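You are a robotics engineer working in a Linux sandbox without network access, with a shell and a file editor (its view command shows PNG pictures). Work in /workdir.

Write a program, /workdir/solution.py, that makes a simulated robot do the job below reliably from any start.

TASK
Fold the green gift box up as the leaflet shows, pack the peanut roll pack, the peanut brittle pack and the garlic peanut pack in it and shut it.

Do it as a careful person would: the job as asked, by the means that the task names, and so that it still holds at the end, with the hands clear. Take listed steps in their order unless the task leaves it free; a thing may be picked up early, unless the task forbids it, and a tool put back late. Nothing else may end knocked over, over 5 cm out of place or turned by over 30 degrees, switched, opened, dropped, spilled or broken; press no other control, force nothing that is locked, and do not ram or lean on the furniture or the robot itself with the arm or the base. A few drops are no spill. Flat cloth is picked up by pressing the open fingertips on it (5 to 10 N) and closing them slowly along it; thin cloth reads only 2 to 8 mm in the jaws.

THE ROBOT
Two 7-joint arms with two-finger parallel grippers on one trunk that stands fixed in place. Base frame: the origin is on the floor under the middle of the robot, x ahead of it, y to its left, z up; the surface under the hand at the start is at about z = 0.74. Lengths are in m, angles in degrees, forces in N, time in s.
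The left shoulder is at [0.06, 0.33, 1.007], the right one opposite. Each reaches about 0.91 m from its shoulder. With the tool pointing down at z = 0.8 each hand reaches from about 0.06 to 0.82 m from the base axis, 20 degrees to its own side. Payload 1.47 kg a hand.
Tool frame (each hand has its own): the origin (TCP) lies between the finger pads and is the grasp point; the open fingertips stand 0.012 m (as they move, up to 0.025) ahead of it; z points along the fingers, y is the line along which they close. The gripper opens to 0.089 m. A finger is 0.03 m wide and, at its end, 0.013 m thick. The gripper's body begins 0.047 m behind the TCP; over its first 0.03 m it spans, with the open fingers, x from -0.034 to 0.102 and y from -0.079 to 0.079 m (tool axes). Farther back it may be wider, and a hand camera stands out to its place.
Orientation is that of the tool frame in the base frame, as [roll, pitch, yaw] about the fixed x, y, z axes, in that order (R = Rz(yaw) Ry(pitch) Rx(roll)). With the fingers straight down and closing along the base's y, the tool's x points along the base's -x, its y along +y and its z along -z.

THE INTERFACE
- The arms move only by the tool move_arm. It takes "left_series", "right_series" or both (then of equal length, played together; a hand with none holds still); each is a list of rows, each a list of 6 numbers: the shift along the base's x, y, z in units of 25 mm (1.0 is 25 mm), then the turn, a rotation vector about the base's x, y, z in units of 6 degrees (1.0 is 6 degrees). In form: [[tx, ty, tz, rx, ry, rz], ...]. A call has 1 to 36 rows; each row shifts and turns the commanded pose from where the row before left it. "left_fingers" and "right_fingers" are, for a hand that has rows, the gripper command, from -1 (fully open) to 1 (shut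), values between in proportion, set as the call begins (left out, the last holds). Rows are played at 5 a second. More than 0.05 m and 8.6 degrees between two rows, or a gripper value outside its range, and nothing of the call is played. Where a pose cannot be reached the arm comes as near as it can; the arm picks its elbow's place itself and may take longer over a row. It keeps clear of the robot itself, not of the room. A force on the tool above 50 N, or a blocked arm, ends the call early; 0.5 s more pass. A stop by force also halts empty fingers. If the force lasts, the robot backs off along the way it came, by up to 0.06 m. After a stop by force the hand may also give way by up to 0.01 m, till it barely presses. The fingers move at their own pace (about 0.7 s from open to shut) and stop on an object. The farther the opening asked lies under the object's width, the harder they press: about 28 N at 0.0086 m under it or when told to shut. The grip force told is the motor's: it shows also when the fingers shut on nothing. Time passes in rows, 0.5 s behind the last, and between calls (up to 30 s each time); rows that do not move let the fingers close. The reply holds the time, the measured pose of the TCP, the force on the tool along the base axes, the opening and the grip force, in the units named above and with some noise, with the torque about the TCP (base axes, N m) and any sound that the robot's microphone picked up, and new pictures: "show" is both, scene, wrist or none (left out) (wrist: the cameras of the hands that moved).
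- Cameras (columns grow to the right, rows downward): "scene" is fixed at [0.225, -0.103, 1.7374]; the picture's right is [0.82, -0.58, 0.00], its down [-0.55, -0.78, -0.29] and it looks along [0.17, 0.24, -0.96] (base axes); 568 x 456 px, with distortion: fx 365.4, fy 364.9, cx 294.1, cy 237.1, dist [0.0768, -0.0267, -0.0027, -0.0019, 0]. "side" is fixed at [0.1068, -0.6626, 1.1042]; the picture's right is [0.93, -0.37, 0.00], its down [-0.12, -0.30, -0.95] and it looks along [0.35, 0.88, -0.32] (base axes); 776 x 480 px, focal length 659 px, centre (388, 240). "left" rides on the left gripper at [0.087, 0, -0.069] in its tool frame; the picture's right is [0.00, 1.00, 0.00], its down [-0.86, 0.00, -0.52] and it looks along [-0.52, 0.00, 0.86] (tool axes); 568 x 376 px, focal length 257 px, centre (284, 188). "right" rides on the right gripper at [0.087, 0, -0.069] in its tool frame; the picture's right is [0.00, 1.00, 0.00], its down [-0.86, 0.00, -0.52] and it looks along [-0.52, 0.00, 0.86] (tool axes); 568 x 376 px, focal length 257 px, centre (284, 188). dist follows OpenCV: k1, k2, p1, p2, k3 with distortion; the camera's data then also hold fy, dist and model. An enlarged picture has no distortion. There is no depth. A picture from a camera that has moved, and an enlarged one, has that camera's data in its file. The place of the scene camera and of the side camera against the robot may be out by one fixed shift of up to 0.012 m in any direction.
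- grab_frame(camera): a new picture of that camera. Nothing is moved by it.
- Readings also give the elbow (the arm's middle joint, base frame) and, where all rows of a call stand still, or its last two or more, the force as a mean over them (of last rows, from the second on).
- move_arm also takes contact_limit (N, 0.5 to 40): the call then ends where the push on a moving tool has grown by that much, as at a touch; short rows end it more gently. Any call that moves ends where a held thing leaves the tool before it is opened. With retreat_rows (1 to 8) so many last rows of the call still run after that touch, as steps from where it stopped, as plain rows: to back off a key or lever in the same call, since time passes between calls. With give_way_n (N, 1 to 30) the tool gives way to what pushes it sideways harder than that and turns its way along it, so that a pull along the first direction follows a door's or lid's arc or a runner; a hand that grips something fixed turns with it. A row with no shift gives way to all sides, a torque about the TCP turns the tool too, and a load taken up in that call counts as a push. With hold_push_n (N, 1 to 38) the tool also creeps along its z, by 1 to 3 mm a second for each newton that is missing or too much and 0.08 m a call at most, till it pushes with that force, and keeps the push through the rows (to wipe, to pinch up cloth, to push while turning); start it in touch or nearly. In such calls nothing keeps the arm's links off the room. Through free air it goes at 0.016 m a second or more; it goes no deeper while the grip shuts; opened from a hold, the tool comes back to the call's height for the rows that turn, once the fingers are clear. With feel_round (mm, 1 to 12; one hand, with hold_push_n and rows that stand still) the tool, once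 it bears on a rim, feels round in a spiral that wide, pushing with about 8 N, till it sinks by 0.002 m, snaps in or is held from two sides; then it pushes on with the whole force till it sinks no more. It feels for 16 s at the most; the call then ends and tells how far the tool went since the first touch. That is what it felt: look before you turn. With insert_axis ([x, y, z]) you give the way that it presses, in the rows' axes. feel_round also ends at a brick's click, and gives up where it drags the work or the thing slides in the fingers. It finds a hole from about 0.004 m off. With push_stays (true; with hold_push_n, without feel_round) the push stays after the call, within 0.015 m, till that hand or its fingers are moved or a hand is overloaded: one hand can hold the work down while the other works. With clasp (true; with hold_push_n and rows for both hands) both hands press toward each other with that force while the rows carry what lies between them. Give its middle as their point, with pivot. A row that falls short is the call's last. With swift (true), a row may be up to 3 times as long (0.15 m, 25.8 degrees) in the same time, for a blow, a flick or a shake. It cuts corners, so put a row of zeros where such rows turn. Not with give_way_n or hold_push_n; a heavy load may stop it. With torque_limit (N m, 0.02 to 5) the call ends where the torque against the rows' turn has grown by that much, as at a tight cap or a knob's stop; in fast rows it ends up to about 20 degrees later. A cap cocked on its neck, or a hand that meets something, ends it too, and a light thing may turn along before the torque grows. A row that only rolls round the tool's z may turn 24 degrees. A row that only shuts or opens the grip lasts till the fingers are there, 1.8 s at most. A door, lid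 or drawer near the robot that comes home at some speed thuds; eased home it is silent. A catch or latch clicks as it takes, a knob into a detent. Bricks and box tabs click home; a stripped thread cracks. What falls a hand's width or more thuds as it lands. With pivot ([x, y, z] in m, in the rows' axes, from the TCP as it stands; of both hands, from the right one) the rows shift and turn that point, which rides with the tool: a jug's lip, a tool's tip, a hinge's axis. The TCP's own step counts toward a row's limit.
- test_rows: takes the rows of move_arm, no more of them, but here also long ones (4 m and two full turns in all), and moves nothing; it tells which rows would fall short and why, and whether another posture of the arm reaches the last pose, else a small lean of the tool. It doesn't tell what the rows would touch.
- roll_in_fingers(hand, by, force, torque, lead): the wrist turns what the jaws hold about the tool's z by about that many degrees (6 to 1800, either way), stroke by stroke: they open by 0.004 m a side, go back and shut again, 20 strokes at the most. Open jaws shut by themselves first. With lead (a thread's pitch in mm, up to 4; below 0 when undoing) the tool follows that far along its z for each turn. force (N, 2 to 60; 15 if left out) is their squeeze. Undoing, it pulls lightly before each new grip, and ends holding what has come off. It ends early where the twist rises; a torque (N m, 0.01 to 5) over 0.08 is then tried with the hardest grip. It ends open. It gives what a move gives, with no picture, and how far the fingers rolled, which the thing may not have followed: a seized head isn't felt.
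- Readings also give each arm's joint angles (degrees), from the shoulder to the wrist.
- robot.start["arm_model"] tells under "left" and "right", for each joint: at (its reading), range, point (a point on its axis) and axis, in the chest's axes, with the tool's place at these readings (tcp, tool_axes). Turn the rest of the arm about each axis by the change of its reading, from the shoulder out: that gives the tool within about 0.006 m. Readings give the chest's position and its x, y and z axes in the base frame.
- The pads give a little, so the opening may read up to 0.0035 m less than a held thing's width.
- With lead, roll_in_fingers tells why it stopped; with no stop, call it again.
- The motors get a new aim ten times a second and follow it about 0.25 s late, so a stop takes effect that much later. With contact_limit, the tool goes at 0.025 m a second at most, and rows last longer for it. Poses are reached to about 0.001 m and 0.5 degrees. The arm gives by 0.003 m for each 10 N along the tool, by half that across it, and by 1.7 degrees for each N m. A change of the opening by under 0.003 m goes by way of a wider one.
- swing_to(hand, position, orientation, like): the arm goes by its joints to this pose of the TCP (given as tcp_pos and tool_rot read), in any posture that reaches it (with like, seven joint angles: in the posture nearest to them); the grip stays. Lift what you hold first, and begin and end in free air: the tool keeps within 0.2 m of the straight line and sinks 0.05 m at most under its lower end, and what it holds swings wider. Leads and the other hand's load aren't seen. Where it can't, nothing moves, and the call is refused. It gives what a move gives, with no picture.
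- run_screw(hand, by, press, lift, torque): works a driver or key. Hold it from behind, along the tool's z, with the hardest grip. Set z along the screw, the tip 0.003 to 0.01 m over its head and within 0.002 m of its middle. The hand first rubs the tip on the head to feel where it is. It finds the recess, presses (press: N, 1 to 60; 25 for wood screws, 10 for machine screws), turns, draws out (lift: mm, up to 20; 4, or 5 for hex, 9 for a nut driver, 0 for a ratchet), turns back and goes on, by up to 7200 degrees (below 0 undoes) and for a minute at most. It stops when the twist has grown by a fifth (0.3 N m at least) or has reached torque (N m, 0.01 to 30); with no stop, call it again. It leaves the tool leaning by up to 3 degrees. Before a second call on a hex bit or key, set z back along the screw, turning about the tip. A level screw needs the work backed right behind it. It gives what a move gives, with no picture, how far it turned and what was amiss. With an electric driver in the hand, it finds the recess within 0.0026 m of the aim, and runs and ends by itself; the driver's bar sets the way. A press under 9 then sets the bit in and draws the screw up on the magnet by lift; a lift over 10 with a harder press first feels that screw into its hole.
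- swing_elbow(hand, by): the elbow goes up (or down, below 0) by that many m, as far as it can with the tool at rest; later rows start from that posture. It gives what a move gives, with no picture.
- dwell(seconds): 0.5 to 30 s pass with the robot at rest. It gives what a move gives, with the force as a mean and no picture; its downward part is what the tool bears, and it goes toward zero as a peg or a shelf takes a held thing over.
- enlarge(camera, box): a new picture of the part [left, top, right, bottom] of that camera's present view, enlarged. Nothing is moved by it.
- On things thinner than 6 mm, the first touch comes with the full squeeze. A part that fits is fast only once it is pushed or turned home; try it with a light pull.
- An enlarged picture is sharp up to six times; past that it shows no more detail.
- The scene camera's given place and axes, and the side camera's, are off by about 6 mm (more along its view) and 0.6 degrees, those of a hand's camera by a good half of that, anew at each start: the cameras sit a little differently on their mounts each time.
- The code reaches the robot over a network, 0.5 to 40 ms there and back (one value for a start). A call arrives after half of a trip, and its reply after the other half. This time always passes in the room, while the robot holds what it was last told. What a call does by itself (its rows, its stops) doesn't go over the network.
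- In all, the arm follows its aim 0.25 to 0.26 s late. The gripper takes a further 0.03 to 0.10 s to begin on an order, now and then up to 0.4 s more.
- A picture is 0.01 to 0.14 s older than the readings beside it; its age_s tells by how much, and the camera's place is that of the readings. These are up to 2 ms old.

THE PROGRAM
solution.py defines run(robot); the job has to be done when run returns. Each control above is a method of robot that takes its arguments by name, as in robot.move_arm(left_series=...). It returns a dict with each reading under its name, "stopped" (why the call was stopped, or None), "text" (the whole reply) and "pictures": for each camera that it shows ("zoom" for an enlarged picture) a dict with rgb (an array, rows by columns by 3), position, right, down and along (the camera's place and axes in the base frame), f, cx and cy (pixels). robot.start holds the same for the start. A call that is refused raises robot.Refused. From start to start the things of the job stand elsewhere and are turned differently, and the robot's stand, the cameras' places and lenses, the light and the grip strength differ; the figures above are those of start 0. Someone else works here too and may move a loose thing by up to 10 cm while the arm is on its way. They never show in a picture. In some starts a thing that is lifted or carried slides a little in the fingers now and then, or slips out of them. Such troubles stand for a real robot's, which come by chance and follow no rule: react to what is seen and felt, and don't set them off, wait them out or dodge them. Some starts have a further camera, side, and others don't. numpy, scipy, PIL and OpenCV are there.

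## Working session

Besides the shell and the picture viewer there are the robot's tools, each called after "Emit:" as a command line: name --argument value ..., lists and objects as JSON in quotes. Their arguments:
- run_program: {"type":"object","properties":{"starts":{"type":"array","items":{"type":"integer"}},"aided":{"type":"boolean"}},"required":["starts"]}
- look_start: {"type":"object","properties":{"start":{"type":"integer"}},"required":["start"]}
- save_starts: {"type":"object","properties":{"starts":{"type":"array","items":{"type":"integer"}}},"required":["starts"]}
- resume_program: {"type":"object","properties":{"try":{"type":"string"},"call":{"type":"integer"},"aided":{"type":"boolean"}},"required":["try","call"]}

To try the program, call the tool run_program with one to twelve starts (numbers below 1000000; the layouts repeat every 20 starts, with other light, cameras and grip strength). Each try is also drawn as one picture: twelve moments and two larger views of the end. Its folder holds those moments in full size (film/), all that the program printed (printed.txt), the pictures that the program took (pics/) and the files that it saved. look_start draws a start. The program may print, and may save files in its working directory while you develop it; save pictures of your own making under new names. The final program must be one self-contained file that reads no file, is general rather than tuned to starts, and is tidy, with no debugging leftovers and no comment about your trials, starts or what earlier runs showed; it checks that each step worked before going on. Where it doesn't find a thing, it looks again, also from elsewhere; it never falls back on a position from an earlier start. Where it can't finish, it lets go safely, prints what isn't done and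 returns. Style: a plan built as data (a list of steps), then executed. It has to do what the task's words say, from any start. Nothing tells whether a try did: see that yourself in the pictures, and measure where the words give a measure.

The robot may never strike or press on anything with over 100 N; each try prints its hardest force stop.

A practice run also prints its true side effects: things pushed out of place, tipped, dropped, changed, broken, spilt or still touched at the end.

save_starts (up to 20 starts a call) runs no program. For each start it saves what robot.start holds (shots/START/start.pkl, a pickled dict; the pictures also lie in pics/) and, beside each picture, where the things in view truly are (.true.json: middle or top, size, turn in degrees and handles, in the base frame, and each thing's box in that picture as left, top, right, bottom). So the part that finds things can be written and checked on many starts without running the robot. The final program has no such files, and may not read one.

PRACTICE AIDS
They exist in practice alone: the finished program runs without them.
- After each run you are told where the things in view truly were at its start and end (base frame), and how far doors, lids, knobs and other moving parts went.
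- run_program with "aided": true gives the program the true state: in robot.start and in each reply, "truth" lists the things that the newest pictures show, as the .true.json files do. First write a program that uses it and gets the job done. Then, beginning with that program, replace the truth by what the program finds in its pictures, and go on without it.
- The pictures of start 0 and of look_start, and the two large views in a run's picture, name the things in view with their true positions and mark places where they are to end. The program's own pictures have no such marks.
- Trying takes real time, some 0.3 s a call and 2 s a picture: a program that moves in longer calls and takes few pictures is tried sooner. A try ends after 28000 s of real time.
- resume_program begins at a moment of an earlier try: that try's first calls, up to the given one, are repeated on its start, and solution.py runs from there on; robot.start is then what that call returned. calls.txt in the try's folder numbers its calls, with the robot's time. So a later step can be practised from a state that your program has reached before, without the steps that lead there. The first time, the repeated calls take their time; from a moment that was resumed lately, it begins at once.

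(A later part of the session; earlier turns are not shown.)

```bash
cd /workdir/dev/n; cat head.py rig.py shape.py
```

```text
"""Folds the gift box as its leaflet shows, packs the three snack packs and shuts the lid.

Lengths are in m and angles in degrees. The box frame has its origin on the table under the middle of the
box's floor, x toward the box's right side and y toward its lid.
"""
import re
from collections import Counter, namedtuple
from functools import partial

import cv2
import numpy as np
from scipy import ndimage, optimize
from scipy.spatial.transform import Rotation

TABLE = 0.74
HANDS = ('left', 'right')
SIGN = {'left': -1, 'right': 1}
OTHER = {'left': 'right', 'right': 'left'}


class Halt(Exception):
    """A move or a step did not go as it should."""


def vec(*values):
    return np.array(values, float)


def sin(angle):
    return np.sin(np.radians(angle))


def cos(angle):
    return np.cos(np.radians(angle))


def wrap(angle):
    return (angle + 180) % 360 - 180


def turn(vector):
    return Rotation.from_rotvec(vector, degrees=True).as_matrix()


def about_z(angle):
    return turn([0, 0, angle])


# ---------------------------------------------------------------- hands

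# point: where `tip` (a point in the tool frame) goes; az: the side that the camera is on;
# lean: which way the wrist leans, and how far
TIP = (0, 0, 0.0244)
Pose = namedtuple('Pose', 'point az lean tip', defaults=((0, 0), TIP))
WORLD = (0.0, 0.0, 0.0)
FULL_OPENING = 0.0889
MIDDLE_AZ = {'left': -35.0, 'right': -325.0}
SHOULDER = {hand: vec(0.06, -0.33 * s, 1.007 - TABLE) for hand, s in SIGN.items()}
EASY_POSTURE = [-55, 35, 70, 115, -35, 65]
HIGH = 0.28
SHORT = 'a pose is out of reach'
TIP_CORNERS = np.array([(x, y, z) for x in (-0.015, 0.015)
                        for y, z in ((-0.0075, 0), (0.0075, 0), (-0.013, -0.0044), (0.013, -0.0044))])


def reach_of_tips(opening):
    """How far the fingertips stand ahead of the TCP."""
    return float(np.interp(opening, [0, 0.011, 0.022, 0.04, 0.055, 0.07, 0.08, 0.089],
                           [0.0244, 0.0249, 0.0248, 0.0238, 0.022, 0.0187, 0.0158, 0.0122]))


def between_tips(opening):
    return 0, 0, reach_of_tips(opening)


def attitude(az, lean):
    return turn([-lean[1], lean[0], 0]) @ about_z(az) @ np.diag([1.0, -1, -1])


def wrist_roll(hand, az, ahead, left):
    """About what the last joint reads when the hand is that far ahead and to the left of its shoulder."""
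    roll = az - np.degrees(np.arctan2(left, ahead))
    return roll if hand == 'left' else -360 - roll


def sided(hand, point, az=-90, lean=(0, 0), tip=TIP):
    """A pose given for the right hand, mirrored if the hand is the left one."""
    s = SIGN[hand]
    return Pose((s * point[0], point[1], point[2]), az if s > 0 else 180 - az, (s * lean[0], lean[1]),
                (tip[0], s * tip[1], tip[2]))


def touching(point, normal, az, lean):
    """The shut fingertips against a card whose middle plane goes through the point."""
    normal = np.asarray(normal, float)
    ahead = np.max(TIP_CORNERS @ attitude(az, lean).T @ -normal)
    return Pose(np.asarray(point) + normal * (ahead + 0.00075), az, lean)


def shifted(pose, *shift):
    return pose._replace(point=np.add(pose.point, shift))


def backed(pose, distance):
    return shifted(pose, *attitude(pose.az, pose.lean)[:, 2] * -distance)


def at_height(pose, height):
    return pose._replace(point=(pose.point[0], pose.point[1], height))


class Rig:
    """Moves the hands through poses given in `frame` (x, y, yaw) and keeps the last readings."""

    def __init__(self, robot):
        self.robot, self.reply = robot, robot.start
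        self.frame = WORLD
        self.clicks, self.trail = 0, []
        self.openings = dict.fromkeys(HANDS, FULL_OPENING)
        self.aim = {hand: (None, MIDDLE_AZ[hand], None) for hand in HANDS}
        for hand in HANDS:
            self.take_measured(hand)

    def call(self, control, **arguments):
        try:
            self.reply = getattr(self.robot, control)(**arguments)
        except self.robot.Refused as refusal:
            raise Halt(f'{control} was refused: {refusal}') from refusal
        self.clicks += sum(line.count('click') for line in self.reply['text'].split('\n') if 'heard' in line)
        return self.reply

    def picture(self, hand):
        return self.robot.grab_frame(camera=hand)['pictures'][hand]

    def tool(self, hand):
        return (np.array(self.reply[hand + '_tcp_pos']),
                Rotation.from_euler('xyz', self.reply[hand + '_tool_rot'], degrees=True).as_matrix())

    def take_measured(self, hand):
        """Makes the measured pose the one that the next move starts from."""
        position, axes = self.tool(hand)
        up = -axes[:, 2]
        across = np.hypot(up[0], up[1])
        lean = up[:2] / max(across, 1e-9) * np.degrees(np.arctan2(across, up[2]))
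        side = turn([lean[1], -lean[0], 0]) @ axes[:, 0]
        near = self.aim[hand][1]
        self.aim[hand] = (position, near + wrap(np.degrees(np.arctan2(side[1], side[0])) - near), lean)

    def force(self, hand):
        return about_z(-self.frame[2]) @ np.array(self.reply[hand + '_ft_force'])

    def opening(self, hand):
        return self.reply[hand + '_gripper_width']

    def measured(self, hand, tip=TIP):
        position, axes = self.tool(hand)
        return about_z(-self.frame[2]) @ (position + axes @ np.array(tip) - vec(*self.frame[:2], TABLE))

    def present(self, hand):
        """The pose that the hand was last sent to."""
        position, az, lean = self.aim[hand]
        return self.local(Pose(position + attitude(az, lean) @ np.array(TIP) - vec(0, 0, TABLE), az, lean))

    def local(self, pose):
        """A pose whose x and y are those of the base, in the present frame."""
        back = about_z(-self.frame[2])
        return Pose(back @ (pose.point - vec(*self.frame[:2], 0)), pose.az - self.frame[2],
                    back[:2, :2] @ np.asarray(pose.lean, float), pose.tip)

    def _in_base(self, hand, pose):
        axes = about_z(self.frame[2])
        az = MIDDLE_AZ[hand] + wrap(pose.az + self.frame[2] - MIDDLE_AZ[hand])
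        return (vec(*self.frame[:2], TABLE) + axes @ np.asarray(pose.point, float), az,
                axes[:2, :2] @ np.asarray(pose.lean, float), np.asarray(pose.tip, float))

    def _track(self, paths, step, spin):
        """The aims row by row; both hands reach their n-th pose together."""
        track, legs = {hand: [self.aim[hand]] for hand in paths}, []
        for leg in range(max(map(len, paths.values()))):
            ends, count = {}, 1
            for hand, path in paths.items():
                position, az, lean = track[hand][-1]
                goal, goal_az, goal_lean, tip = self._in_base(hand, path[min(leg, len(path) - 1)])
                start = position + attitude(az, lean) @ tip
                ends[hand] = (start, az, lean, goal, goal_az, goal_lean, tip)
                count = max(count, np.linalg.norm(goal - start) / step,
                            np.linalg.norm(goal - attitude(goal_az, goal_lean) @ tip - position) / 0.04,
                            (abs(goal_az - az) + np.linalg.norm(goal_lean - lean)) / spin)
            count = int(np.ceil(count - 1e-6))
            legs += [leg] * count
            for hand, (start, az, lean, goal, goal_az, goal_lean, tip) in ends.items():
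                for k in np.arange(1, count + 1) / count:
                    now_az, now_lean = az + k * (goal_az - az), lean + k * (goal_lean - lean)
                    track[hand].append((start + k * (goal - start) - attitude(now_az, now_lean) @ tip,
                                        now_az, now_lean))
        return track, legs

    @staticmethod
    def _row(before, after):
        swing = Rotation.from_matrix(attitude(*after[1:]) @ attitude(*before[1:]).T).as_rotvec(degrees=True)
        return [float(value) for value in np.r_[(after[0] - before[0]) / 0.025, swing / 6]]

    def _play(self, track, grip, **options):
        """One call along the aims; returns how many rows were done and, if not all, why."""
        count = len(next(iter(track.values()))) - 1
        series = {hand + '_series': [self._row(aims[i], aims[i + 1]) for i in range(count)]
                  for hand, aims in track.items()}
        fingers = {hand + '_fingers': float(np.clip(1 - 2 * opening / FULL_OPENING, -1, 1))
                   for hand, opening in grip.items()}
        reply = self.call('move_arm', **series, **fingers, **options)
        self.openings.update(grip)
        trouble = reply['stopped'] or (SHORT if 'out of reach' in reply['text'] else None)
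        rows = [int(row) for row in re.findall(r'(?:in|can:) row (\d+)', reply['text'])]
        done = min(rows + [count]) - 1 if trouble else count
        for hand, aims in track.items():
            self.aim[hand] = aims[done]
            if trouble:
                self.take_measured(hand)
        return done, trouble

    def move(self, paths, step=0.03, spin=8.0, grip=None, rest=0, trim=False, exact=True, **options):
        """Plays {hand: pose or poses}; `step` and `spin` are the most that a row may shift and turn.

        `rest` still rows at the end give a mean force, and `trim` takes out the arm's error in free air.
        Returns whether a contact limit ended the move.
        """
        paths = {hand: [path] if isinstance(path, Pose) else list(path) for hand, path in paths.items()}
        track, legs = self._track(paths, step, spin)
        for _ in range(max(rest, 2 * trim)):
            legs.append(legs[-1])
            for aims in track.values():
                aims.append(aims[-1])
        for first in range(0, len(legs), 36):
            part, before = {hand: aims[first:first + 37] for hand, aims in track.items()}, dict(self.openings)
            done, trouble = self._play(part, grip or {}, **options)
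            self.trail.append(({hand: aims[:done + 1] for hand, aims in part.items()}, before))
            if not trouble:
                continue
            if 'left the tool' in trouble:
                remaining = {hand: path[min(legs[first + done], len(path) - 1):] for hand, path in paths.items()}
                return self.move(remaining, step, spin, None, rest, trim, exact, **options)
            if trouble != SHORT and 'contact_limit' in options:
                return True
            if trouble != SHORT or exact:
                raise Halt(trouble)
            return False
        if trim:
            for hand in paths:
                self.take_measured(hand)
        return False

    def retrace(self):
        """Backs out of a step the way the hands came, opening them wherever they had closed."""
        while self.trail:
            track, openings = self.trail.pop()
            grip = {hand: openings[hand] for hand in track if openings[hand] > self.openings[hand]}
            _, trouble = self._play({hand: ([self.aim[hand]] + aims[::-1])[:37] for hand, aims in track.items()}, grip)
            if trouble and 'left the tool' not in trouble:
                self.trail.clear()

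    def grip(self, **openings):
        self.move({hand: self.present(hand) for hand in openings}, grip=openings)

    def hover(self, poses, grip, height=0.17, over=0.012):
        """Brings the hands over their poses from above and stops `over` short of them."""
        for hand, pose in poses.items():
            here = self.present(hand)
            if here.point[2] > HIGH - 0.02 and abs(self._in_base(hand, pose)[1] - self.aim[hand][1]) > 75:
                self.swing(hand, Pose(here.point, pose.az))
        self.move({hand: at_height(pose, max(height, pose.point[2] + over)) for hand, pose in poses.items()},
                  step=0.04, grip=grip, exact=False)
        self.move({hand: shifted(pose, 0, 0, over) for hand, pose in poses.items()}, trim=True)

    def swing(self, hand, pose):
        """Goes to a pose high above the table by the joints, in a posture with the elbow up and outward."""
        point, az, lean, tip = self._in_base(hand, pose)
        axes = attitude(az, lean)
        roll = wrist_roll(hand, az, *(point - SHOULDER[hand])[:2])
        self.call('swing_to', hand=hand, position=(point - axes @ tip).tolist(),
                  like=EASY_POSTURE + [float(np.clip(roll + 28, -170, 170))],
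                  orientation=Rotation.from_matrix(axes).as_euler('xyz', degrees=True).tolist())
        self.aim[hand] = (point, az, lean)
        self.take_measured(hand)
        self.trail.clear()

    def gather(self, poses):
        """Brings the open hands to poses high above the table, with both arms in an easy posture."""
        self.withdraw(*poses, height=0.23)
        paths = {}
        for hand, pose in poses.items():
            here = self.present(hand)
            far = abs(self._in_base(hand, pose)[1] - self.aim[hand][1]) > 75
            paths[hand] = Pose(pose.point, here.az) if far else pose
        self.move(paths, step=0.04, exact=False, grip=dict.fromkeys(poses, FULL_OPENING))
        for hand, pose in poses.items():
            joints = self.reply[hand + '_joint angles']
            astray = np.linalg.norm(self.measured(hand) - pose.point) > 0.02
            if paths[hand] is not pose or astray or joints[1] < 10 or abs(joints[0] + 55) > 65:
                self.swing(hand, pose)
        self.trail.clear()

    def withdraw(self, *hands, height=0.17):
        """Draws the fingers straight back and lifts the hands."""
        paths = {}
        for hand in hands:
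            pose = self.present(hand)
            if pose.point[2] < height - 0.005:
                back = backed(pose, 0.03)
                paths[hand] = [back, at_height(back, max(height, back.point[2]))]
        if paths:
            self.move(paths, step=0.02, exact=False)


# ---------------------------------------------------------------- the box's shape

CARD = 0.0015
PACK_SIZE = (0.084, 0.04, 0.02)


def symmetric(right_half):
    return right_half + [(-x, y) for x, y in right_half[::-1]]


def side_panels(hand):
    s = SIGN[hand]
    ear = [(91, 55.5), (137, 55.5), (140.1, 59.5), (140.1, 92.8), (115, 106.7), (91, 109)]
    panels = {
        'front ear': ('front', 91, [(x, -y) for x, y in ear]),
        'back ear': ('back', 91, ear),
        'outer': ('floor', 93.3, [(93.3, -53.5), (150.3, -53.5), (150.3, 53.5), (93.3, 53.5)]),
        'top': (f'{hand} outer', 150.3, [(150.3, -52), (155.1, -52), (155.1, 52), (150.3, 52)]),
        'inner': (f'{hand} top', 155.1, [(155.1, -50.8), (210.8, -48), (210.8, 48), (155.1, 50.8)]),
        'wing': ('lid', 85, [(85, 112), (97, 116), (108, 123.5), (120, 136), (134, 156), (134, 192.7), (85, 210.4)])}
    return {f'{hand} {name}': (parent, (s * crease, 0), [(s * x, y) for x, y in outline])
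            for name, (parent, crease, outline) in panels.items()}


# name: (the panel that it hangs on, the crease's nearest point to the origin, outline), in mm on the flat blank
PANELS = {
    'floor': (None, None, symmetric([(93.3, -53.5), (93.3, 53.5)])),
    'front': ('floor', (0, -53.5), symmetric([(0, -98.5), (7, -101.5), (12, -110), (91, -110), (91, -53.5)])),
    'back': ('floor', (0, 53.5), symmetric([(91, 53.5), (91, 110.4)])),
    'lid': ('back', (0, 110.4), symmetric([(85, 110.4), (85, 215)])),
    'tuck': ('lid', (0, 215), symmetric([(80.6, 215), (80.6, 246), (75, 260), (61, 266.5)])),
    **side_panels('left'), **side_panels('right')}
HINGES = list(PANELS)[1:]
OUTLINES = [np.array([(x / 1000, y / 1000, CARD / 2) for x, y in outline]) for _, _, outline in PANELS.values()]


def turning(axis, point, angles):
    """The 4 x 4 matrices of turns about an axis through a point."""
    twist = np.zeros((4, 4))
    twist[:3] = np.c_[np.cross(np.eye(3), axis), np.cross(point, axis)]
    angles = np.asarray(angles)[..., None, None]
    return np.eye(4) + sin(angles) * twist + (1 - cos(angles)) * (twist @ twist)


def panel_poses(states):
    """Where each panel is in the base frame, for states given as x, y, yaw and the angles of the hinges."""
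    poses = {'floor': turning((0, 0, 1), (0, 0, 0), states[..., 2])}
    poses['floor'][..., :2, 3], poses['floor'][..., 2, 3] = states[..., :2], TABLE
    for i, name in enumerate(HINGES):
        parent, (x, y), _ = PANELS[name]
        poses[name] = poses[parent] @ turning(np.sign([y, -x, 0]), (x / 1000, y / 1000, CARD / 2), states[..., 3 + i])
    return np.stack(list(poses.values()), axis=-3)


class Marks:
    """Points on the card, each with the number of its panel."""

    def __init__(self, by_panel):
        self.panel = np.concatenate([np.full(len(points), i) for i, points in enumerate(by_panel)])
        self.points = np.concatenate(by_panel)
        self.breaks = np.cumsum([len(points) for points in by_panel])[:-1]

    def at(self, states, which=slice(None)):
        poses = panel_poses(states)[..., self.panel[which], :3, :]
        return np.einsum('...nij,nj->...ni', poses[..., :3], self.points[which]) + poses[..., 3]


def along_outline(outline, phase):
    points = []
    for start, end in zip(outline, np.roll(outline, -1, axis=0)):
        count = int(np.linalg.norm(end - start) / 0.005)
        points += [start + (k + phase) / count * (end - start) for k in range(count)]
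    return np.array(points)


CORNERS = Marks(OUTLINES)
INSIDE = Marks([0.2 * outline.mean(axis=0) + 0.8 * outline for outline in OUTLINES])
RIM, RIM_AHEAD = (Marks([along_outline(outline, phase) for outline in OUTLINES]) for phase in (0.5, 0.6))
```

```bash
cd /workdir/dev/n; sed -n 1,330p folds.py
```

```text
# ---------------------------------------------------------------- holding

LEADING_EDGE = (0.015, 0, 0.0244)
INNER_CORNER = (0.015, 0.013, 0.02)
EAR_IN = 60
LOOK_FROM = {'left': 60, 'right': -150}


def aside(rig, hand):
    """Where a hand waits while the other one works over the box."""
    return rig.local(Pose(vec(rig.frame[0] - 0.03, rig.frame[1] - 0.29 * SIGN[hand], HIGH), LOOK_FROM[hand]))


def press_down(rig, hand, pose, opening, beside=None, beside_opening=0):
    """Sets the open fingertips on the card and presses it to the table."""
    rig.hover({hand: pose, **(beside or {})}, {hand: opening, **dict.fromkeys(beside or {}, beside_opening)})
    rig.move({hand: shifted(pose, 0, 0, -0.0045)}, step=0.004, rest=2)
    if not 4 < rig.force(hand)[2] < 30:
        raise Halt('the holding hand does not bear on the card')


def on_floor(hand, x=0.042, lean=20):
    return sided(hand, (x, 0.002, 0), 180, (lean, 0), (-0.015, 0, reach_of_tips(0.05)))


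def hold_flap(rig, beside):
    press_down(rig, 'right', Pose((0.203, 0, 0), 0, (15, 0), (0.015, 0, reach_of_tips(0.07))), 0.07, beside)


def let_up(rig, hand):
    rig.move({hand: shifted(rig.present(hand), 0, 0, 0.012)}, step=0.004, trim=True)
    rig.withdraw(hand)


class Edge(namedtuple('Edge', 'hand crease out length room camera', defaults=(0.012, 180))):
    """An edge of the flat card: `length` from its crease in the direction `out`; a finger lands `room` outside it."""

    def pose(self, r, z, lean=-2):
        out = vec(cos(self.out), sin(self.out))
        return Pose((*(self.crease + r * out), z), self.out + self.camera, lean * out,
                    (-0.015 * cos(self.camera), 0, TIP[2]))

    def inside(self, depth, z=-0.001):
        return self.pose(self.length - depth, z)


FRONT_EDGE = Edge('right', (0.028, -0.0535), -90, 0.0565)
FRONT_FOOT = Edge('right', (0.028, -0.0535), -90, 0.0008, 0.028)
TUCK_EDGE = Edge('left', (0.028, 0.215), 90, 0.0515)
SIDE_FOOT = Edge('left', (-0.0933, 0), 180, 0.0008, 0.095, 0)
FLAP_EDGE = {hand: Edge(hand, (s * 0.155, 0), 90 - s * 90, 0.056) for hand, s in SIGN.items()}
CLASPS = [(TUCK_EDGE, FRONT_EDGE), tuple(FLAP_EDGE.values())] + [
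    tuple(Edge(hand, (s * 0.091, y), 90 - s * 90, 0.0495) for hand, s in SIGN.items()) for y in (0.076, -0.076)]


def clasp(rig, edges, force):
    """Sets a fingertip on the table at each of two opposite edges and squeezes the card between them.

    Returns how deep the fingers are sent and the height at which each of them bears on the table.
    """
    rig.hover({e.hand: e.inside(-e.room, 0) for e in edges}, {e.hand: 0 for e in edges}, over=0.008)
    floor = {e.hand: -0.001 for e in edges}
    for _ in range(6):
        rig.move({e.hand: e.inside(-e.room, floor[e.hand]) for e in edges}, step=0.003, rest=3)
        loose = [hand for hand in floor if rig.force(hand)[2] < 1.0]
        if not loose:
            break
        floor.update({hand: floor[hand] - 0.001 for hand in loose})
    if loose or max(rig.force(hand)[2] for hand in floor) > 14:
        raise Halt('a finger does not stand on the bare table')
    if any(e.room > 0.02 for e in edges):
        rig.move({e.hand: [e.pose(e.length + 0.003 + k * (e.room - 0.003), floor[e.hand] + 0.002, lean)
                           if e.room > 0.02 else e.inside(0, floor[e.hand]) for k, lean in ((0.9, 6), (0.4, 6), (0, 0))]
                  for e in edges}, step=0.005)
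    depth = 0.0003 * force
    for _ in range(4):
        rig.move({e.hand: e.inside(depth, floor[e.hand]) for e in edges}, step=0.003, rest=3)
        felt = np.mean([rig.force(e.hand)[:2] @ vec(cos(e.out), sin(e.out)) for e in edges])
        if felt > force - 1.2:
            return depth, floor
        depth += min(0.003, (force - felt) * 0.00045)
    raise Halt('the card is not between the fingers')


def carry_flat(rig, edges, goal):
    depth, floor = clasp(rig, edges, 9)
    rig.move({e.hand: sliding(rig.frame, goal, e.inside(depth, floor[e.hand])) for e in edges}, step=0.01, spin=3)
    rig.frame = goal
    rig.move({e.hand: [e.inside(-0.002, floor[e.hand]), e.inside(-0.008, 0.003)] for e in edges}, step=0.004)


def front_pinch(box):
    angle, height = box['front'], 0.036 if box['left top'] > 60 else 0.026
    return Pose((0.03, -0.0535 - height * cos(angle), 0.001 + height * sin(angle)), 180 + np.radians(90 - angle) * 10,
                (20, angle - 90))


def carry_by_wall(rig, box, goal):
    pose = front_pinch(box)
    above = backed(pose, 0.05)
    rig.hover({'right': above, 'left': aside(rig, 'left')}, {'right': 0.04}, over=0)
    rig.move({'right': pose}, step=0.01)
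    rig.grip(right=0)
    rig.move({'right': sliding(rig.frame, goal, pose)}, step=0.01, spin=3)
    rig.frame = goal
    rig.grip(right=0.03)
    rig.move({'right': above}, step=0.012)


def sliding(frame, goal, pose):
    """The poses, all given in `frame`, that a hand goes through as the box slides with it to `goal`."""
    shift = about_z(-frame[2]) @ vec(goal[0] - frame[0], goal[1] - frame[1], 0)
    path = []
    for k in np.linspace(0, 1, 7)[1:]:
        angle = k * (goal[2] - frame[2])
        axes = about_z(angle)
        path.append(Pose(k * shift + axes @ np.asarray(pose.point, float), pose.az + angle,
                         axes[:2, :2] @ np.asarray(pose.lean, float), pose.tip))
    return path


# ---------------------------------------------------------------- folding

def lift_edge(rig, edge, stop):
    """Bends a flat panel up: friction takes its edge along while the card is squeezed against the other hand."""
    depth, floor = clasp(rig, (edge, stop), 14)

    def arc(angles, radius):
        return [edge.pose(radius * cos(a), radius * sin(a) + floor[edge.hand]) for a in angles]

    SAY(rig, 'clasp', edge.hand, depth, floor)
    rig.move({edge.hand: arc((5, 10, 20, 30), edge.length - depth)}, step=0.006)
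    SAY(rig, 'arc30', edge.hand)
    rig.move({edge.hand: arc((40, 50, 60), edge.length - min(depth, 0.0045)),
              stop.hand: stop.inside(depth / 2, floor[stop.hand])}, step=0.004)
    SAY(rig, 'arc60', edge.hand)
    rig.move({edge.hand: arc([58], edge.length + 0.004) + arc([48], edge.length + 0.018),
              stop.hand: stop.inside(0, floor[stop.hand])}, step=0.005)


def push_over(rig, edge, top):
    """Pushes a panel that already stands off the table on to the angle `top`, so that it stays up."""
    length, low = edge.length, edge.length - 0.014
    rig.move({edge.hand: [edge.pose(length + 0.018, 0.045, 0), edge.pose(length + 0.018, 0.011, 6)]}, step=0.015)
    path = [edge.pose(length * cos(a), min(length * sin(a) - 0.013, low), 6) for a in (30, 45, 60, 75)]
    path += [edge.pose(low * cos(a) + 0.001 * sin(a), low * sin(a) - 0.001 * cos(a), 0)
             for a in (90, 105, 120, 135, 147, 158) if a <= top]
    rig.move({edge.hand: path}, step=0.006)
    rig.move({edge.hand: path[-2:3:-1] + [edge.pose(0.036, 0.042, 0)]}, step=0.01)


def fold_up(rig, edge, stop, angle, top):
    if angle < 15:
        lift_edge(rig, edge, stop)
    else:
        rig.hover({edge.hand: edge.pose(edge.length + 0.018, 0.045, 0), stop.hand: stop.inside(-stop.room, 0)},
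                  dict.fromkeys(HANDS, 0), over=0.002)
        rig.move({stop.hand: stop.inside(0)}, step=0.004)
    if top:
        push_over(rig, edge, top)
    rig.move({edge.hand: shifted(rig.present(edge.hand), 0.01 * cos(edge.out), 0.01 * sin(edge.out), 0.01),
              stop.hand: stop.inside(-stop.room, 0.003)}, step=0.008)


def raise_front(job):
    fold_up(job.rig, FRONT_EDGE, TUCK_EDGE, job.box['front'], 158)
    job.box['front'] = 76


def raise_tuck(job):
    """Stands the tuck flap up as a handle for the lid and the back wall."""
    fold_up(job.rig, TUCK_EDGE, FRONT_FOOT, job.box['tuck'], 120)
    job.box['tuck'] = 58


def swing_back(job):
    rig, start = job.rig, job.box['back']

    def handle(angle):
        return Pose((-0.045, 0.0535 + 0.162 * cos(angle), 0.001 + 0.162 * sin(angle)), 0,
                    (0, -max(0, angle - 117)), (0, 0, 0.0364))

    rig.hover({'left': handle(start), 'right': aside(rig, 'right')}, {'left': FULL_OPENING}, over=0.04)
    rig.move({'left': handle(start)}, step=0.015)
    rig.grip(left=0)
    hold_flap(rig, None)
    rig.move({'left': [handle(a) for a in (10, 20, 30, 45, 60, 75, 90, 105, 120, 130, 142) if a > start]}, step=0.012)
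    rig.move({'left': [handle(a) for a in (130, 120, 105, 90, 78)]}, step=0.015)
    rig.grip(left=0.07)
    rig.withdraw('left', height=0.25)
    let_up(rig, 'right')
    job.box.update(back=64, tuck=7)


def press_back(job):
    """Takes the back wall far past upright from behind, so that it stays up."""
    rig, start = job.rig, job.box['back'] - 8

    def behind(radius, angle):
        return touching((-0.04, 0.0535 + radius * cos(angle), 0.001 + radius * sin(angle)),
                        (0, sin(angle), -cos(angle)), 90, (-12, 0))

    first = shifted(behind(0.19, start), 0, 0.025, 0)
    hold_flap(rig, {'left': at_height(first, 0.25)})
    high = [behind(0.19, a) for a in (45, 65, 80, 95, 110, 122) if a > start] + [behind(0.14, 125), behind(0.09, 128)]
    rig.move({'left': [first] + high + [behind(0.047, 130)]}, step=0.015)
    rig.move({'left': [behind(0.047, a) for a in (140, 150, 158)]}, step=0.005)
    rig.move({'left': [behind(0.047, 145), behind(0.047, 130)] + high[:-7:-1] + [behind(0.19, 66),
                      at_height(behind(0.19, 64), 0.25)]}, step=0.02)
    let_up(rig, 'right')
    job.box['back'] = 76


def ear_pose(hand, end, wall, angle):
    """The finger against the ear of the back (end = 1) or front (end = -1) wall."""
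    s = SIGN[hand]
    along, inward = vec(0, end * cos(wall), sin(wall)), vec(0, -end * sin(wall), cos(wall))
    point = vec(s * 0.091, end * 0.0535, 0) + 0.008 * along + 0.037 * (cos(angle) * vec(s, 0, 0) + sin(angle) * inward)
    az, lean = -90 - 25 * s, (s * 45, np.interp(angle, [30, 100, 130], [15, 0, -10])) if end > 0 else (s * 30, -4)
    point[2] = 0.002 + 0.002 * sin(angle) - np.min(TIP_CORNERS @ attitude(az, lean)[2])
    return touching(point, sin(angle) * vec(s, 0, 0) - cos(angle) * inward, az, lean)


def fold_ears(job, hand):
    rig, s = job.rig, SIGN[hand]
    press_down(rig, OTHER[hand], on_floor(OTHER[hand]), 0.05, {hand: sided(hand, (0.2, 0.03, 0.13), -115, (30, 0))})
    for end, wall in ((1, 'back'), (-1, 'front')):
        name = f'{hand} {wall} ear'
        if job.box[name] >= EAR_IN:
            continue
        pose = partial(ear_pose, hand, end, job.box[wall] + 4)
        outside = shifted(pose(0), s * 0.006, end * 0.022, 0.002)
        rig.move({hand: [backed(outside, 0.085), backed(outside, 0.03)]}, trim=True)
        rig.move({hand: [outside] + [pose(a) for a in (0, 15, 30, 45, 60, 80, 100, 115, 130, 140, 150)]}, step=0.01)
        rig.move({hand: [pose(a) for a in (135, 120, 100, 80, 60)] + [backed(pose(60), 0.09)]}, step=0.015)
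        job.box[name] = 73
    let_up(rig, OTHER[hand])


def lift_flap(job, hand):
    """Stands the inner wall of a side up as a handle for the outer wall."""
    stop = SIDE_FOOT if hand == 'right' and job.box['left outer'] > 20 else FLAP_EDGE[OTHER[hand]]
    fold_up(job.rig, FLAP_EDGE[hand], stop, job.box[hand + ' inner'], 105)
    job.box[hand + ' inner'] = 50


def on_inner_wall(hand, angle, out=0.0):
    """The jaws on the upright inner wall, while the outer wall stands at that angle."""
    return sided(hand, (0.0933 + 0.0618 * cos(angle) + out, -0.018, 0.029 + 0.0618 * sin(angle)), 90)


def raise_side(job, hand):
    """Takes the inner wall in the jaws and draws the outer wall upright by it."""
    rig, box, holder = job.rig, job.box, OTHER[hand]
    start = box[hand + ' outer']
    around = on_inner_wall(hand, start, 0.028 * cos(start + box[hand + ' top'] + box[hand + ' inner']))
    floor = on_floor(holder, 0.03, 12) if box[holder + ' outer'] > 20 else on_floor(holder)
    press_down(rig, holder, floor, 0.05, {hand: shifted(around, 0, 0, 0.035)}, 0.07)
    rig.move({hand: around}, step=0.012)
    rig.move({hand: on_inner_wall(hand, start)}, step=0.006, grip={hand: 0.02})
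    rig.grip(**{hand: 0})
    job.peek('handle')
    rig.move({hand: [on_inner_wall(hand, a) for a in range(15, 91, 15) if a > start]}, step=0.008)
    job.peek('stood')
    rig.move({hand: [on_inner_wall(hand, a) for a in (75, 60, 48)]}, step=0.012)
    rig.grip(**{hand: 0.05})
    rig.move({hand: shifted(on_inner_wall(hand, 48), 0, 0, 0.045)}, step=0.015)
    let_up(rig, holder)
    box.update({hand + ' outer': 46, hand + ' inner': 35})


def side_pose(hand, angle, radius, lean):
    return sided(hand, (0.0933 + radius * cos(angle), -0.015, 0.001 + radius * sin(angle)), -90, (lean, -8), INNER_CORNER)


def standing_up(hand):
    """Under the outer wall and up with it; the hand leans far enough for the inner wall to pass its body."""
    return [side_pose(hand, angle, radius, 42) for angle, radius in
            ((15, 0.095), (30, 0.05), (45, 0.046), (60, 0.046), (75, 0.047), (89, 0.048))]


def on_ears(opening, x, z):
    return Pose((x, 0, z), 180, (0, 0), between_tips(opening))


def roll_side(job, hand):
    """Stands the outer wall up, rolls the inner wall over the ears and presses its tabs home with the palm."""
    rig, s = job.rig, SIGN[hand]
    ready = standing_up(hand)[0]
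    if hand == 'right':
        rig.hover({'left': on_ears(FULL_OPENING, -0.098, 0.058), hand: ready}, {'left': FULL_OPENING, hand: 0})
        rig.move({'left': on_ears(FULL_OPENING, -0.098, 0.0545)}, step=0.003, rest=2)
        if rig.force('left')[2] < 3:
            raise Halt('the fingers do not bear on the ears')
    else:
        wall = Pose((0.091, -0.012, 0.03), -90, (0, -12))
        rig.hover({'right': wall, hand: ready}, {'right': 0.035, hand: 0}, over=0.04)
        rig.move({'right': wall}, step=0.012)
        rig.grip(right=0.002)
    rig.move({hand: standing_up(hand)}, step=0.008)
    job.peek('stood')
    if hand == 'right':
        # The fingers on the far ears drag them inward, and with them the front and back wall upright.
        rig.move({'left': on_ears(FULL_OPENING, -0.092, 0.0545)}, step=0.003)
        for opening, z in ((0.081, 0.0535), (0.073, 0.052), (0.064, 0.0505), (0.055, 0.0495)):
            rig.move({'left': on_ears(opening, -0.092, z)}, grip={'left': opening})
    job.peek('upright')
    rig.move({hand: [side_pose(hand, 85, 0.055, 40), side_pose(hand, 87, 0.078, 25), side_pose(hand, 102, 0.084, 10)]}, step=0.006)
    job.peek('atop')
    inner_tip = (0, 0.0265, reach_of_tips(0.045))
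    rig.move({hand: [sided(hand, (x, y, z), -90, lean, inner_tip) for x, y, z, lean in (
        (0.068, 0, 0.08, (5, -8)), (0.06, 0.01, 0.074, (5, -20)), (0.055, 0.025, 0.068, (3, -32)),
        (0.052, 0.028, 0.052, (0, -40)), (0.05, 0.028, 0.038, (0, -40)), (0.049, 0.028, 0.03, (0, -40)))]},
        step=0.005, spin=4, grip={hand: 0.045})
    job.peek('over')
    for opening in (0.03, 0.02, 0.0075):
        rig.move({hand: sided(hand, (0.095, 0.028, 0.028), -90, (0, -40), (0, -opening / 2, reach_of_tips(opening)))},
                 step=0.003, grip={hand: opening}, rest=1)
    job.peek('pinched')
    heard, height = rig.clicks, 0.011

    def astride(z):
        return sided(hand, (0.0912, 0.028, z), -90, (0, -40))

    rig.move({hand: astride(height)}, step=0.002)
    rig.grip(**{hand: 0.0044})
    while rig.clicks < heard + 2 and height > -0.012:
        spare = 44 - np.linalg.norm(rig.force(hand))
        job.peek('press')
        if spare < 2:
```

```bash
cd /workdir/dev/n; sed -n 331,560p folds.py; cat place.py; cat vt.py
```

```text
            break
        height -= min(0.008, spare * 0.0003)
        rig.move({hand: astride(height)}, step=0.002, rest=2)
    clicked = rig.clicks > heard
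    job.peek('pressed')
    rig.move({hand: astride(0.024)}, step=0.004, trim=True)
    rig.grip(**{hand: 0.025})
    rig.move({hand: sided(hand, (0.091, -0.01, 0.085), -90, (0, -35))}, step=0.012)
    if hand == 'right':
        let_up(rig, 'left')
    else:
        rig.grip(right=0.03)
        rig.withdraw('right')
    if clicked:
        job.box.update({'front': 87, 'back': 86, hand + ' outer': 90, hand + ' top': 87, hand + ' inner': 93,
                        hand + ' front ear': 89, hand + ' back ear': 89})
    else:
        job.box.update({hand + ' outer': 55, hand + ' top': 45, hand + ' inner': 60})


# ---------------------------------------------------------------- packing

PACK_LEAN = 8
GRIP_ABOVE_FOOT = 0.007
SEATS = {'roll': -0.044, 'brittle': 0.044, 'garlic': 0.0}


def grip_on(size, foot, az):
    return Pose((foot[0], foot[1], foot[2] + GRIP_ABOVE_FOOT), az, (PACK_LEAN * cos(az), PACK_LEAN * sin(az)),
                between_tips(size[1]))


def check_held(rig, name, size):
    if not size[1] - 0.006 < rig.opening('right') < size[1] + 0.006:
        raise Halt(f'the {name} pack is not between the fingers')


def pick_pack(job, name):
    """Looks at the pack again from just above it, till it is still where it was last seen, and takes it."""
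    rig, pack = job.rig, job.search_for(name)
    for _ in range(4):
        pose = min((grip_on(pack.size, pack.foot, pack.yaw + k) for k in (0, 180)),
                   key=lambda pose: strain('right', pose, np.array([WORLD]))[0])
        rig.hover({'right': rig.local(pose)}, {'right': pack.size[1] + 0.02}, over=0.06)
        before, pack = pack, find_pack(job.view('right'), name) or job.search_for(name)
        if np.linalg.norm(pack.foot - before.foot) < 0.008 and abs(wrap(2 * (pack.yaw - before.yaw))) < 20:
            break
    else:
        raise Halt(f'the {name} pack does not stay in its place')
    pose = rig.local(grip_on(pack.size, pack.foot, pose.az + wrap(2 * (pack.yaw - pose.az)) / 2))
    rig.move({'right': shifted(pose, 0, 0, 0.04)}, step=0.01)
    if rig.move({'right': pose}, step=0.005, contact_limit=5):
        raise Halt(f'the fingers do not pass round the {name} pack')
    rig.grip(right=pack.size[1] - 0.01)
    check_held(rig, name, pack.size)
    rig.move({'right': [shifted(pose, 0, 0, 0.02), at_height(pose, 0.1)]}, step=0.015, rest=2)
    job.peek('lifted')
    return pack.size


def stow_pack(job, name):
    rig, x = job.rig, SEATS[name]
    rig.move({'left': aside(rig, 'left')})
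    size = pick_pack(job, name)
    # Beside a side wall the hand leans away from it, so that its knuckles pass over the wall.
    seat = grip_on(size, (x, 0.003, CARD + 0.07 * abs(x)), -90)._replace(lean=(-200 * x, -PACK_LEAN))
    try:
        for pose in (shifted(seat, 0.11 - x, -0.04, 0.09), shifted(seat, 0, -0.012, 0.085), shifted(seat, 0, 0, 0.068)):
            check_held(rig, name, size)
            rig.move({'right': pose}, step=0.025, spin=6, trim=True)
        job.peek('above')
        check_held(rig, name, size)
    except Halt:
        if rig.opening('right') < size[1] - 0.006:
            rig.trail.clear()
        raise
    if not rig.move({'right': shifted(seat, 0, 0, 0.008)}, step=0.005, contact_limit=4):
        rig.move({'right': shifted(seat, 0, 0, -0.001)}, step=0.002, contact_limit=3)
    job.peek('seated')
    if rig.measured('right')[2] > seat.point[2] + 0.03:
        raise Halt(f'the {name} pack does not go down into the box')
    rig.grip(right=size[1] + 0.006)
    rig.trail.clear()
    rig.move({'right': backed(rig.present('right'), 0.075)}, step=0.01)


def part_packs(job):
    """Opens the fingers between the two outer packs, to make room for the third."""
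    rig = job.rig
    between = Pose((0, 0.003, 0.008), -90, (0, -PACK_LEAN))
    rig.hover({'right': backed(between, 0.06), 'left': aside(rig, 'left')}, {'right': 0}, over=0)
    if rig.move({'right': between}, step=0.005, contact_limit=4):
        raise Halt('the fingers do not pass between the packs')
    for opening in (0.02, 0.035, 0.049):
        rig.grip(right=opening)
    rig.move({'right': backed(between, 0.075)}, step=0.012, grip={'right': 0.04})
    job.parted = True


# ---------------------------------------------------------------- shutting

LID_LENGTH, TUCK_LENGTH = 0.1046, 0.0515


def lid_crease(box):
    return vec(0, 0.0535 + 0.057 * cos(box['back']), 0.001 + 0.057 * sin(box['back']))


def fold_wing(job, hand):
    """One hand holds the lid upright from above; the other keeps a wing far past square till its crease has set."""
    rig, s, holder = job.rig, SIGN[hand], OTHER[hand]
    crease = lid_crease(job.box)

    def wing(angle):
        point = crease + vec(s * (0.085 + 0.037 * cos(angle)), -0.037 * sin(angle), 0.06)
        return touching(point, (s * sin(angle), cos(angle), 0), -90,
                        (s * 45, np.interp(angle, [20, 100, 150], [15, -10, -30])))

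    grip = sided(holder, crease + vec(0.03, 0, 0.088), 180, (20, 0))
    start = max(0, job.box[hand + ' wing'] - 25)
    ready = shifted(wing(start), s * 0.06, 0.03, 0.01)
    rig.hover({holder: shifted(grip, 0, 0.012, 0.065), hand: ready}, {holder: 0.08, hand: 0}, height=0.25, over=0.005)
    rig.move({holder: shifted(grip, 0, 0.006, 0.005)}, step=0.012)
    rig.move({holder: grip}, step=0.004, grip={holder: 0.03})
    rig.grip(**{holder: 0})
    rig.move({hand: [shifted(wing(start), s * 0.01, 0.02, 0)] + [wing(a) for a in (0, 20, 40, 60, 80, 100, 115, 130, 140, 150) if a >= start]},
             step=0.008)
    rig.call('dwell', seconds=np.interp(start, [0, 50], [14, 7]))
    job.peek('wing')
    rig.move({hand: [wing(a) for a in (135, 120, 100, 80, 60)] + [shifted(wing(60), s * 0.06, -0.01, 0.03)]}, step=0.015)
    rig.grip(**{holder: 0.05})
    rig.withdraw(holder, height=0.25)
    job.box[hand + ' wing'] = 87


def on_tuck(box, lean, tilt, r=0.022):
    """The jaws on the tuck flap, while the lid is tilted back by `tilt`."""
    crease = lid_crease(box) + vec(-0.04, LID_LENGTH * sin(tilt), LID_LENGTH * cos(tilt))
    return Pose(crease + r * vec(0, -sin(lean), cos(lean)), 180, (0, -lean))


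RIGHT_WALL = Pose((0.091, -0.02, 0.034), -90, (0, -20))


def fold_tuck(job):
    """Takes the flap in the jaws and turns it past square, partly by tilting the lid back."""
    rig, box = job.rig, job.box
    tilt = 90 - box['back'] - box['lid']
    lean = max(0, box['tuck'] - tilt)
    pose = partial(on_tuck, box)
    rig.hover({'left': pose(lean, tilt, 0.075), 'right': backed(RIGHT_WALL, 0.05)}, {'left': 0.06, 'right': 0.035},
              height=0.26, over=0.005)
    rig.move({'left': pose(lean, tilt), 'right': RIGHT_WALL}, step=0.012)
    rig.grip(left=0, right=0.002)
    rig.move({'left': [pose(lean + k * (82 - lean), tilt + k * (62 - tilt)) for k in np.linspace(0.2, 1, 5)]},
             step=0.01, spin=5)
    # A push along the tilted lid sets the back wall upright.
    rig.move({'left': on_tuck({'back': 93}, 76, 62)}, step=0.003)
    job.peek('tuck turned')
    box['back'] = 90
    rig.move({'left': [pose(55, 40), pose(52, 22)]}, step=0.012, spin=5)
    rig.grip(left=0.04, right=0.03)
    rig.move({'left': pose(52, 22, 0.085), 'right': backed(RIGHT_WALL, 0.05)}, step=0.015)
    box.update(tuck=70, lid=-22)


def behind_lid(crease, angle, radius, opening, lean=0):
    """The rear fingertip's inner edge on the outside of the lid, which stands at that angle to the table."""
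    point = crease + vec(-0.02, 0.001 * sin(angle) - radius * cos(angle), 0.001 * cos(angle) + radius * sin(angle))
    return Pose(point, 180, (0, -lean), (0, opening / 2, reach_of_tips(opening)))


def shut_lid(job):
    """The jaws straddle the lid's top edge: one finger drives the lid while the other keeps the flap folded in."""
    rig, box = job.rig, job.box
    start, crease = 180 - box['back'] - box['lid'], lid_crease({'back': 90})

    def on_edge(angle, depth):
        hinge = lid_crease(box) if angle > 100 else crease
        return shifted(behind_lid(hinge, angle, LID_LENGTH, 0.028), 0, 0, -depth)

    def astride(angle, lean, fold):
        return behind_lid(crease, angle, LID_LENGTH - 0.04 * sin(fold - angle - lean) / sin(fold), 0.04, lean)

    first = shifted(on_edge(start, 0.008), 0, 0.005, 0)
    rig.hover({'left': shifted(first, 0, 0, 0.05), 'right': backed(RIGHT_WALL, 0.05)}, {'left': 0.028, 'right': 0.035},
              height=0.22, over=0.005)
    rig.move({'right': RIGHT_WALL}, step=0.012)
    rig.grip(right=0.002)
    rig.move({'left': first}, step=0.006)
    job.peek('lid caught')
    rig.move({'left': [on_edge(a, 0.011) for a in (115, 105, 95, 84) if a < start] or first}, step=0.008)
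    rig.move({'left': astride(82, 0, 108)}, step=0.005, grip={'left': 0.04})
    rig.grip(right=0.03)
    rig.move({'right': [backed(RIGHT_WALL, 0.05), shifted(backed(RIGHT_WALL, 0.07), 0.1, 0, 0.05)]}, step=0.02)
    job.peek('lid free')
    for part in (((70, 5, 112), (57, 12, 116)), ((45, 20, 120),), ((35, 25, 121), (28, 25, 120)), ((21, 22, 114),)):
        rig.move({'left': [astride(*way) for way in part]}, step=0.005, spin=4)
        job.peek('lid')
    for opening, lean in ((0.05, 12), (0.062, 6), (0.074, 3)):
        rig.move({'left': behind_lid(crease, 19, 0.076, opening, lean)}, step=0.004, grip={'left': opening})
    rig.move({'left': [behind_lid(crease, a, 0.076, 0.074) for a in (12, 5)]}, step=0.004)
    press_home(job, behind_lid(crease, 0, 0.076, 0.074))


def press_home(job, pose):
    """Presses the lid down to its stop and holds it there till its crease has set."""
    rig = job.rig
    if not rig.move({'left': shifted(pose, 0, 0, -0.009)}, step=0.002, contact_limit=4):
        raise Halt('the lid meets no stop')
    job.peek('home')
    rig.call('dwell', seconds=30)
    rig.move({'left': shifted(rig.present('left'), 0, 0, 0.04)}, step=0.004)
    job.peek('let go')
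    job.box.update({'lid': 89, 'tuck': 88, 'left wing': 88, 'right wing': 88})


def press_lid(job):
    pose = Pose((0, -0.03, 0.0585), 180)
    job.rig.hover({'left': pose, 'right': aside(job.rig, 'right')}, {'left': 0}, over=0.035)
    job.rig.move({'left': shifted(pose, 0, 0, 0.008)}, step=0.005, contact_limit=6)
    press_home(job, pose)
# ---------------------------------------------------------------- where the box lies for each part of the job

MAP_ORIGIN, MAP_CELL, MAP_SHAPE = vec(0.1, -0.6), 0.005, (170, 270)
PLACES = np.array([(x, y, yaw) for x in np.arange(0.34, 0.585, 0.01) for y in np.arange(-0.04, 0.385, 0.01)
                   for yaw in np.arange(-120, 1, 5.0)])

# poses: the hands' most awkward poses; rim, feet: points (x, y, room) of the card and of the fingers on the
# table, with the room that each of them needs
Stage = namedtuple('Stage', 'poses rim feet yaw')
Room = namedtuple('Room', 'card feet')


def both(*arguments):
    return [(hand, sided(hand, *arguments)) for hand in HANDS]


def rim_of(right_half, room=0.012):
    return [(s * x, y, room) for x, y in right_half for s in (-1, 1)]


SIDES_RIM = rim_of([(0.211, -0.049), (0.211, 0), (0.211, 0.049), (0.155, -0.054), (0.155, 0.054)])
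BLANK_RIM = SIDES_RIM + rim_of([(0.03, -0.11), (0.1, -0.11), (0.14, -0.093), (0.14, 0.093), (0.135, 0.155),
                                (0.135, 0.192), (0.075, 0.26), (0.025, 0.2665)])
WALLS_RIM = SIDES_RIM + rim_of([(0.03, -0.06), (0.14, -0.065), (0.14, 0.065), (0.135, 0.1), (0.04, 0.11)])
BOX_RIM = rim_of([(0.03, -0.055), (0.094, -0.055), (0.094, 0), (0.094, 0.055), (0.03, 0.055)])
ROLL_POSE = ((0.091, 0.028, 0.02), -90, (0, -40))
WALLS_STAGE = Stage(
    [('right', FRONT_EDGE.inside(-0.012)), ('right', FRONT_EDGE.pose(-0.04, 0.02)), ('left', TUCK_EDGE.inside(-0.012)),
     ('right', Pose((0.19, 0, 0), 0, (15, 0))), ('left', Pose((-0.045, -0.07, 0.11), 0, (0, -25))),
     ('left', Pose((-0.04, 0.03, 0.03), 90, (-12, 0)))],
    BLANK_RIM, [(0.028, -0.137, 0.025), (0.028, 0.293, 0.04)] + rim_of([(0.09, -0.05)], 0.02), -55)
SIDES_STAGE = Stage(
    both((0.238, 0, 0), 180) + both((0.15, 0.1, 0.04), -115, (45, 15))
    + both((0.14, -0.1, 0.03), -115, (30, -4)) + [(hand, pose) for hand in HANDS for pose in (on_floor(hand), on_inner_wall(hand, 0))]
    + [('left', SIDE_FOOT.inside(0))],
    WALLS_RIM, rim_of([(0.238, 0)], 0.03) + rim_of([(0.2, 0.1), (0.15, 0.1), (0.05, 0.12), (0.15, -0.09)], 0.02), -90)
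BOX_FEET = rim_of([(0.094, -0.055), (0.094, 0.055), (0, -0.06)], 0.03) + rim_of([(0.14, 0.13), (0.05, 0.13)], 0.02)
ROLL_STAGE = {
    hand: Stage([(hand, sided(hand, *ROLL_POSE)), (hand, standing_up(hand)[0]), (OTHER[hand], holder)],
                BOX_RIM, BOX_FEET + [(0.2 * SIGN[hand], 0, 0.025)], -90)
    for hand, holder in (('right', Pose((-0.098, 0, 0.055), 180)), ('left', Pose((0.091, -0.012, 0.06), -90, (0, -12))))}
LID_STAGE = Stage(
    both((0.03, 0.06, 0.15), 180, (20, 0)) + both((0.15, 0.09, 0.12), -90, (45, 15))
    + [('right', Pose((-0.044, 0, 0.01), -90, (9, -8))), ('right', RIGHT_WALL),
       ('left', on_tuck({'back': 85}, 82, 62)), ('left', on_tuck({'back': 85}, 0, 5, 0.09)),
       ('left', Pose((-0.02, 0.11, 0.22), 180)), ('left', Pose((-0.02, -0.02, 0.07), 180, (0, -25)))],
    BOX_RIM, BOX_FEET, -85)


def placed(frames, point):
    c, s = cos(frames[:, 2]), sin(frames[:, 2])
    return np.stack([frames[:, 0] + c * point[0] - s * point[1], frames[:, 1] + s * point[0] + c * point[1]], axis=1)


def excess(amount, scale):
    return (np.maximum(amount, 0) / scale) ** 2


def strain(hand, pose, frames):
    """How hard the pose is for the arm, for each place of the box."""
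    up = -attitude(pose.az, pose.lean)[:, 2]
    wrist = np.asarray(pose.point) + 0.271 * up
    arm = np.c_[placed(frames, wrist), np.full(len(frames), wrist[2])] - SHOULDER[hand]
    along = np.c_[placed(frames * (0, 0, 1), up), np.full(len(frames), up[2])]
    rise = np.sum(arm * along, axis=1)
    length = np.linalg.norm(arm, axis=1)
    stretch = np.hypot(np.sqrt(length ** 2 - rise ** 2) - 0.076, rise)
    az = MIDDLE_AZ[hand] + wrap(pose.az + frames[:, 2] - MIDDLE_AZ[hand])
    roll = wrist_roll(hand, az, arm[:, 0], arm[:, 1])
    across = np.linalg.norm(arm + SHOULDER[hand] - SHOULDER[OTHER[hand]], axis=1)
    near = np.linalg.norm(placed(frames, pose.point) - SHOULDER[hand][:2], axis=1)
    return (excess(0.42 - across, 0.02) + excess(0.36 - near, 0.008) + excess(stretch - 0.55, 0.04) + excess(stretch - 0.615, 0.004) + excess(0.32 - stretch, 0.04)
            + excess(0.25 - stretch, 0.006) + excess(-182 - roll, 6) + excess(roll - 140, 6))


def crowding(room, rim, frames):
    """How far the points of the rim lack room on the table, for each place of the box."""
    total = np.zeros(len(frames))
    for x, y, needed in rim:
        cells = ((placed(frames, (x, y)) - MAP_ORIGIN) / MAP_CELL).T
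        total += excess(needed - ndimage.map_coordinates(room, cells, order=1, mode='nearest'), 0.004)
    return total


def room_in(free):
    """Distances to the nearest thing or edge; the card, unlike a finger, may stick out over the table's near edge."""
    x = MAP_ORIGIN[0] + MAP_CELL * np.arange(MAP_SHAPE[0])
    edge = x[np.argmax(free.any(axis=1))]
    brink = (x > max(edge - 0.07, 0.215)) & (x < edge + 0.015)
    return Room(*[MAP_CELL * (ndimage.distance_transform_edt(cells) - ndimage.distance_transform_edt(~cells))
                  for cells in (free | brink[:, None], free)])


def stage_cost(room, stage, frames):
    return (sum(strain(hand, pose, frames) for hand, pose in stage.poses) + crowding(room.card, stage.rim, frames)
            + crowding(room.feet, stage.feet, frames) + ((frames[:, 2] - stage.yaw) / 25) ** 2)


def best_carry(room, stage, frame, box, gain, failed):
    """The best way to a better place for the stage, as (edges to clasp or None, goal); None if none gains enough."""
    here = np.array([frame])
    cost = stage_cost(room, stage, PLACES)
    now = stage_cost(room, stage, here)[0]
    keep = np.argsort(cost)[:np.count_nonzero(cost < now - gain)]
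    if not len(keep):
        return None
    goals, cost = PLACES[keep], cost[keep]
    flat = box['front'] < 30
    rim = BLANK_RIM if box['back'] < 30 else BOX_RIM if box['right outer'] > 30 else WALLS_RIM
    tight = crowding(room.card, rim, here)[0]
    for k in (0.25, 0.5, 0.75):
        cost = cost + np.maximum(crowding(room.card, rim, here + k * (goals - here)) - tight, 0)
    best = None
    for edges in CLASPS if flat else [None]:
        poses = [(e.hand, e.inside(-e.room)) for e in edges] if flat else [('right', front_pinch(box))]
        feet = [(*pose.point[:2], 0.012) for _, pose in poses] if flat else []

        def effort(frames):
            return 0.5 * sum(strain(hand, pose, frames) for hand, pose in poses) + crowding(room.feet, feet, frames)

        total = cost + effort(goals) + effort(here)[0] + 30 * failed.count(edges)
        i = np.argmin(total)
        if best is None or total[i] < best[0]:
            best = (total[i], edges, tuple(goals[i]))
    return best[1:] if best[0] < now else None


# dev: offline vision tests on k*.pk2
import sys,glob,pickle,time,re,numpy as np,cv2
D='/workdir/dev/n/'
exec(''.join(open(D+f).read() for f in ('head.py','rig.py','shape.py','folds.py','place.py','sight.py','job.py')))
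np.set_printoptions(precision=2,suppress=True,linewidth=220)
def load(f):
    d=pickle.load(open(glob.glob(f)[0],'rb')); d['views']=[View(*r,d['errors'][r[0]]) for r in d['raw']]; return d
def draw(v,state,reach=3,k=2):
    im=cv2.resize(np.clip(v.colours,0,255).astype('u1')[...,::-1],None,fx=k,fy=k,interpolation=cv2.INTER_CUBIC)
    for poly in np.split((v.pixels(CORNERS.at(state))+.5)*k-.5,CORNERS.breaks): cv2.polylines(im,[np.round(poly*16).astype('i4')],True,(255,0,255),1,cv2.LINE_AA,4)
    w,o,e,fo=v.outline(state,reach); p=v.pixels(RIM.at(state))[w]
    for a,b,g in zip(e,p,fo): cv2.circle(im,tuple(np.round((((a if g else b)+.5)*k-.5)*16).astype(int).tolist()),20,(0,255,255) if g else (0,0,255),-1,cv2.LINE_AA,4)
    return im
def topview(V,free,step=.0035):
    X,Y=np.meshgrid(np.arange(.9,.12,-step),np.arange(.65,-.55,-step),indexing='ij'); P=np.stack([X,Y,X*0+TABLE],-1); acc=0; n=0
    for v in V:
        px=v.pixels(P); w=sample(v.clear,px)[...,None]*1.; acc=acc+w*np.stack([sample(v.colours[...,k],px) for k in (2,1,0)],-1); n=n+w
    im=(acc/np.maximum(n,1)).astype('u1'); F=ndimage.map_coordinates(free*1.,[(X-.1)/.005,(Y+.6)/.005],order=1)>.5
    im[F^ndimage.binary_erosion(F)]=(255,255,0); return im
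def tile(ims,c,out='/workdir/v/m.png'):
    ims=list(ims)+[ims[0]*0]*(-len(ims)%c); cv2.imwrite(out,np.vstack([np.hstack(ims[i:i+c]) for i in range(0,len(ims),c)]))
```

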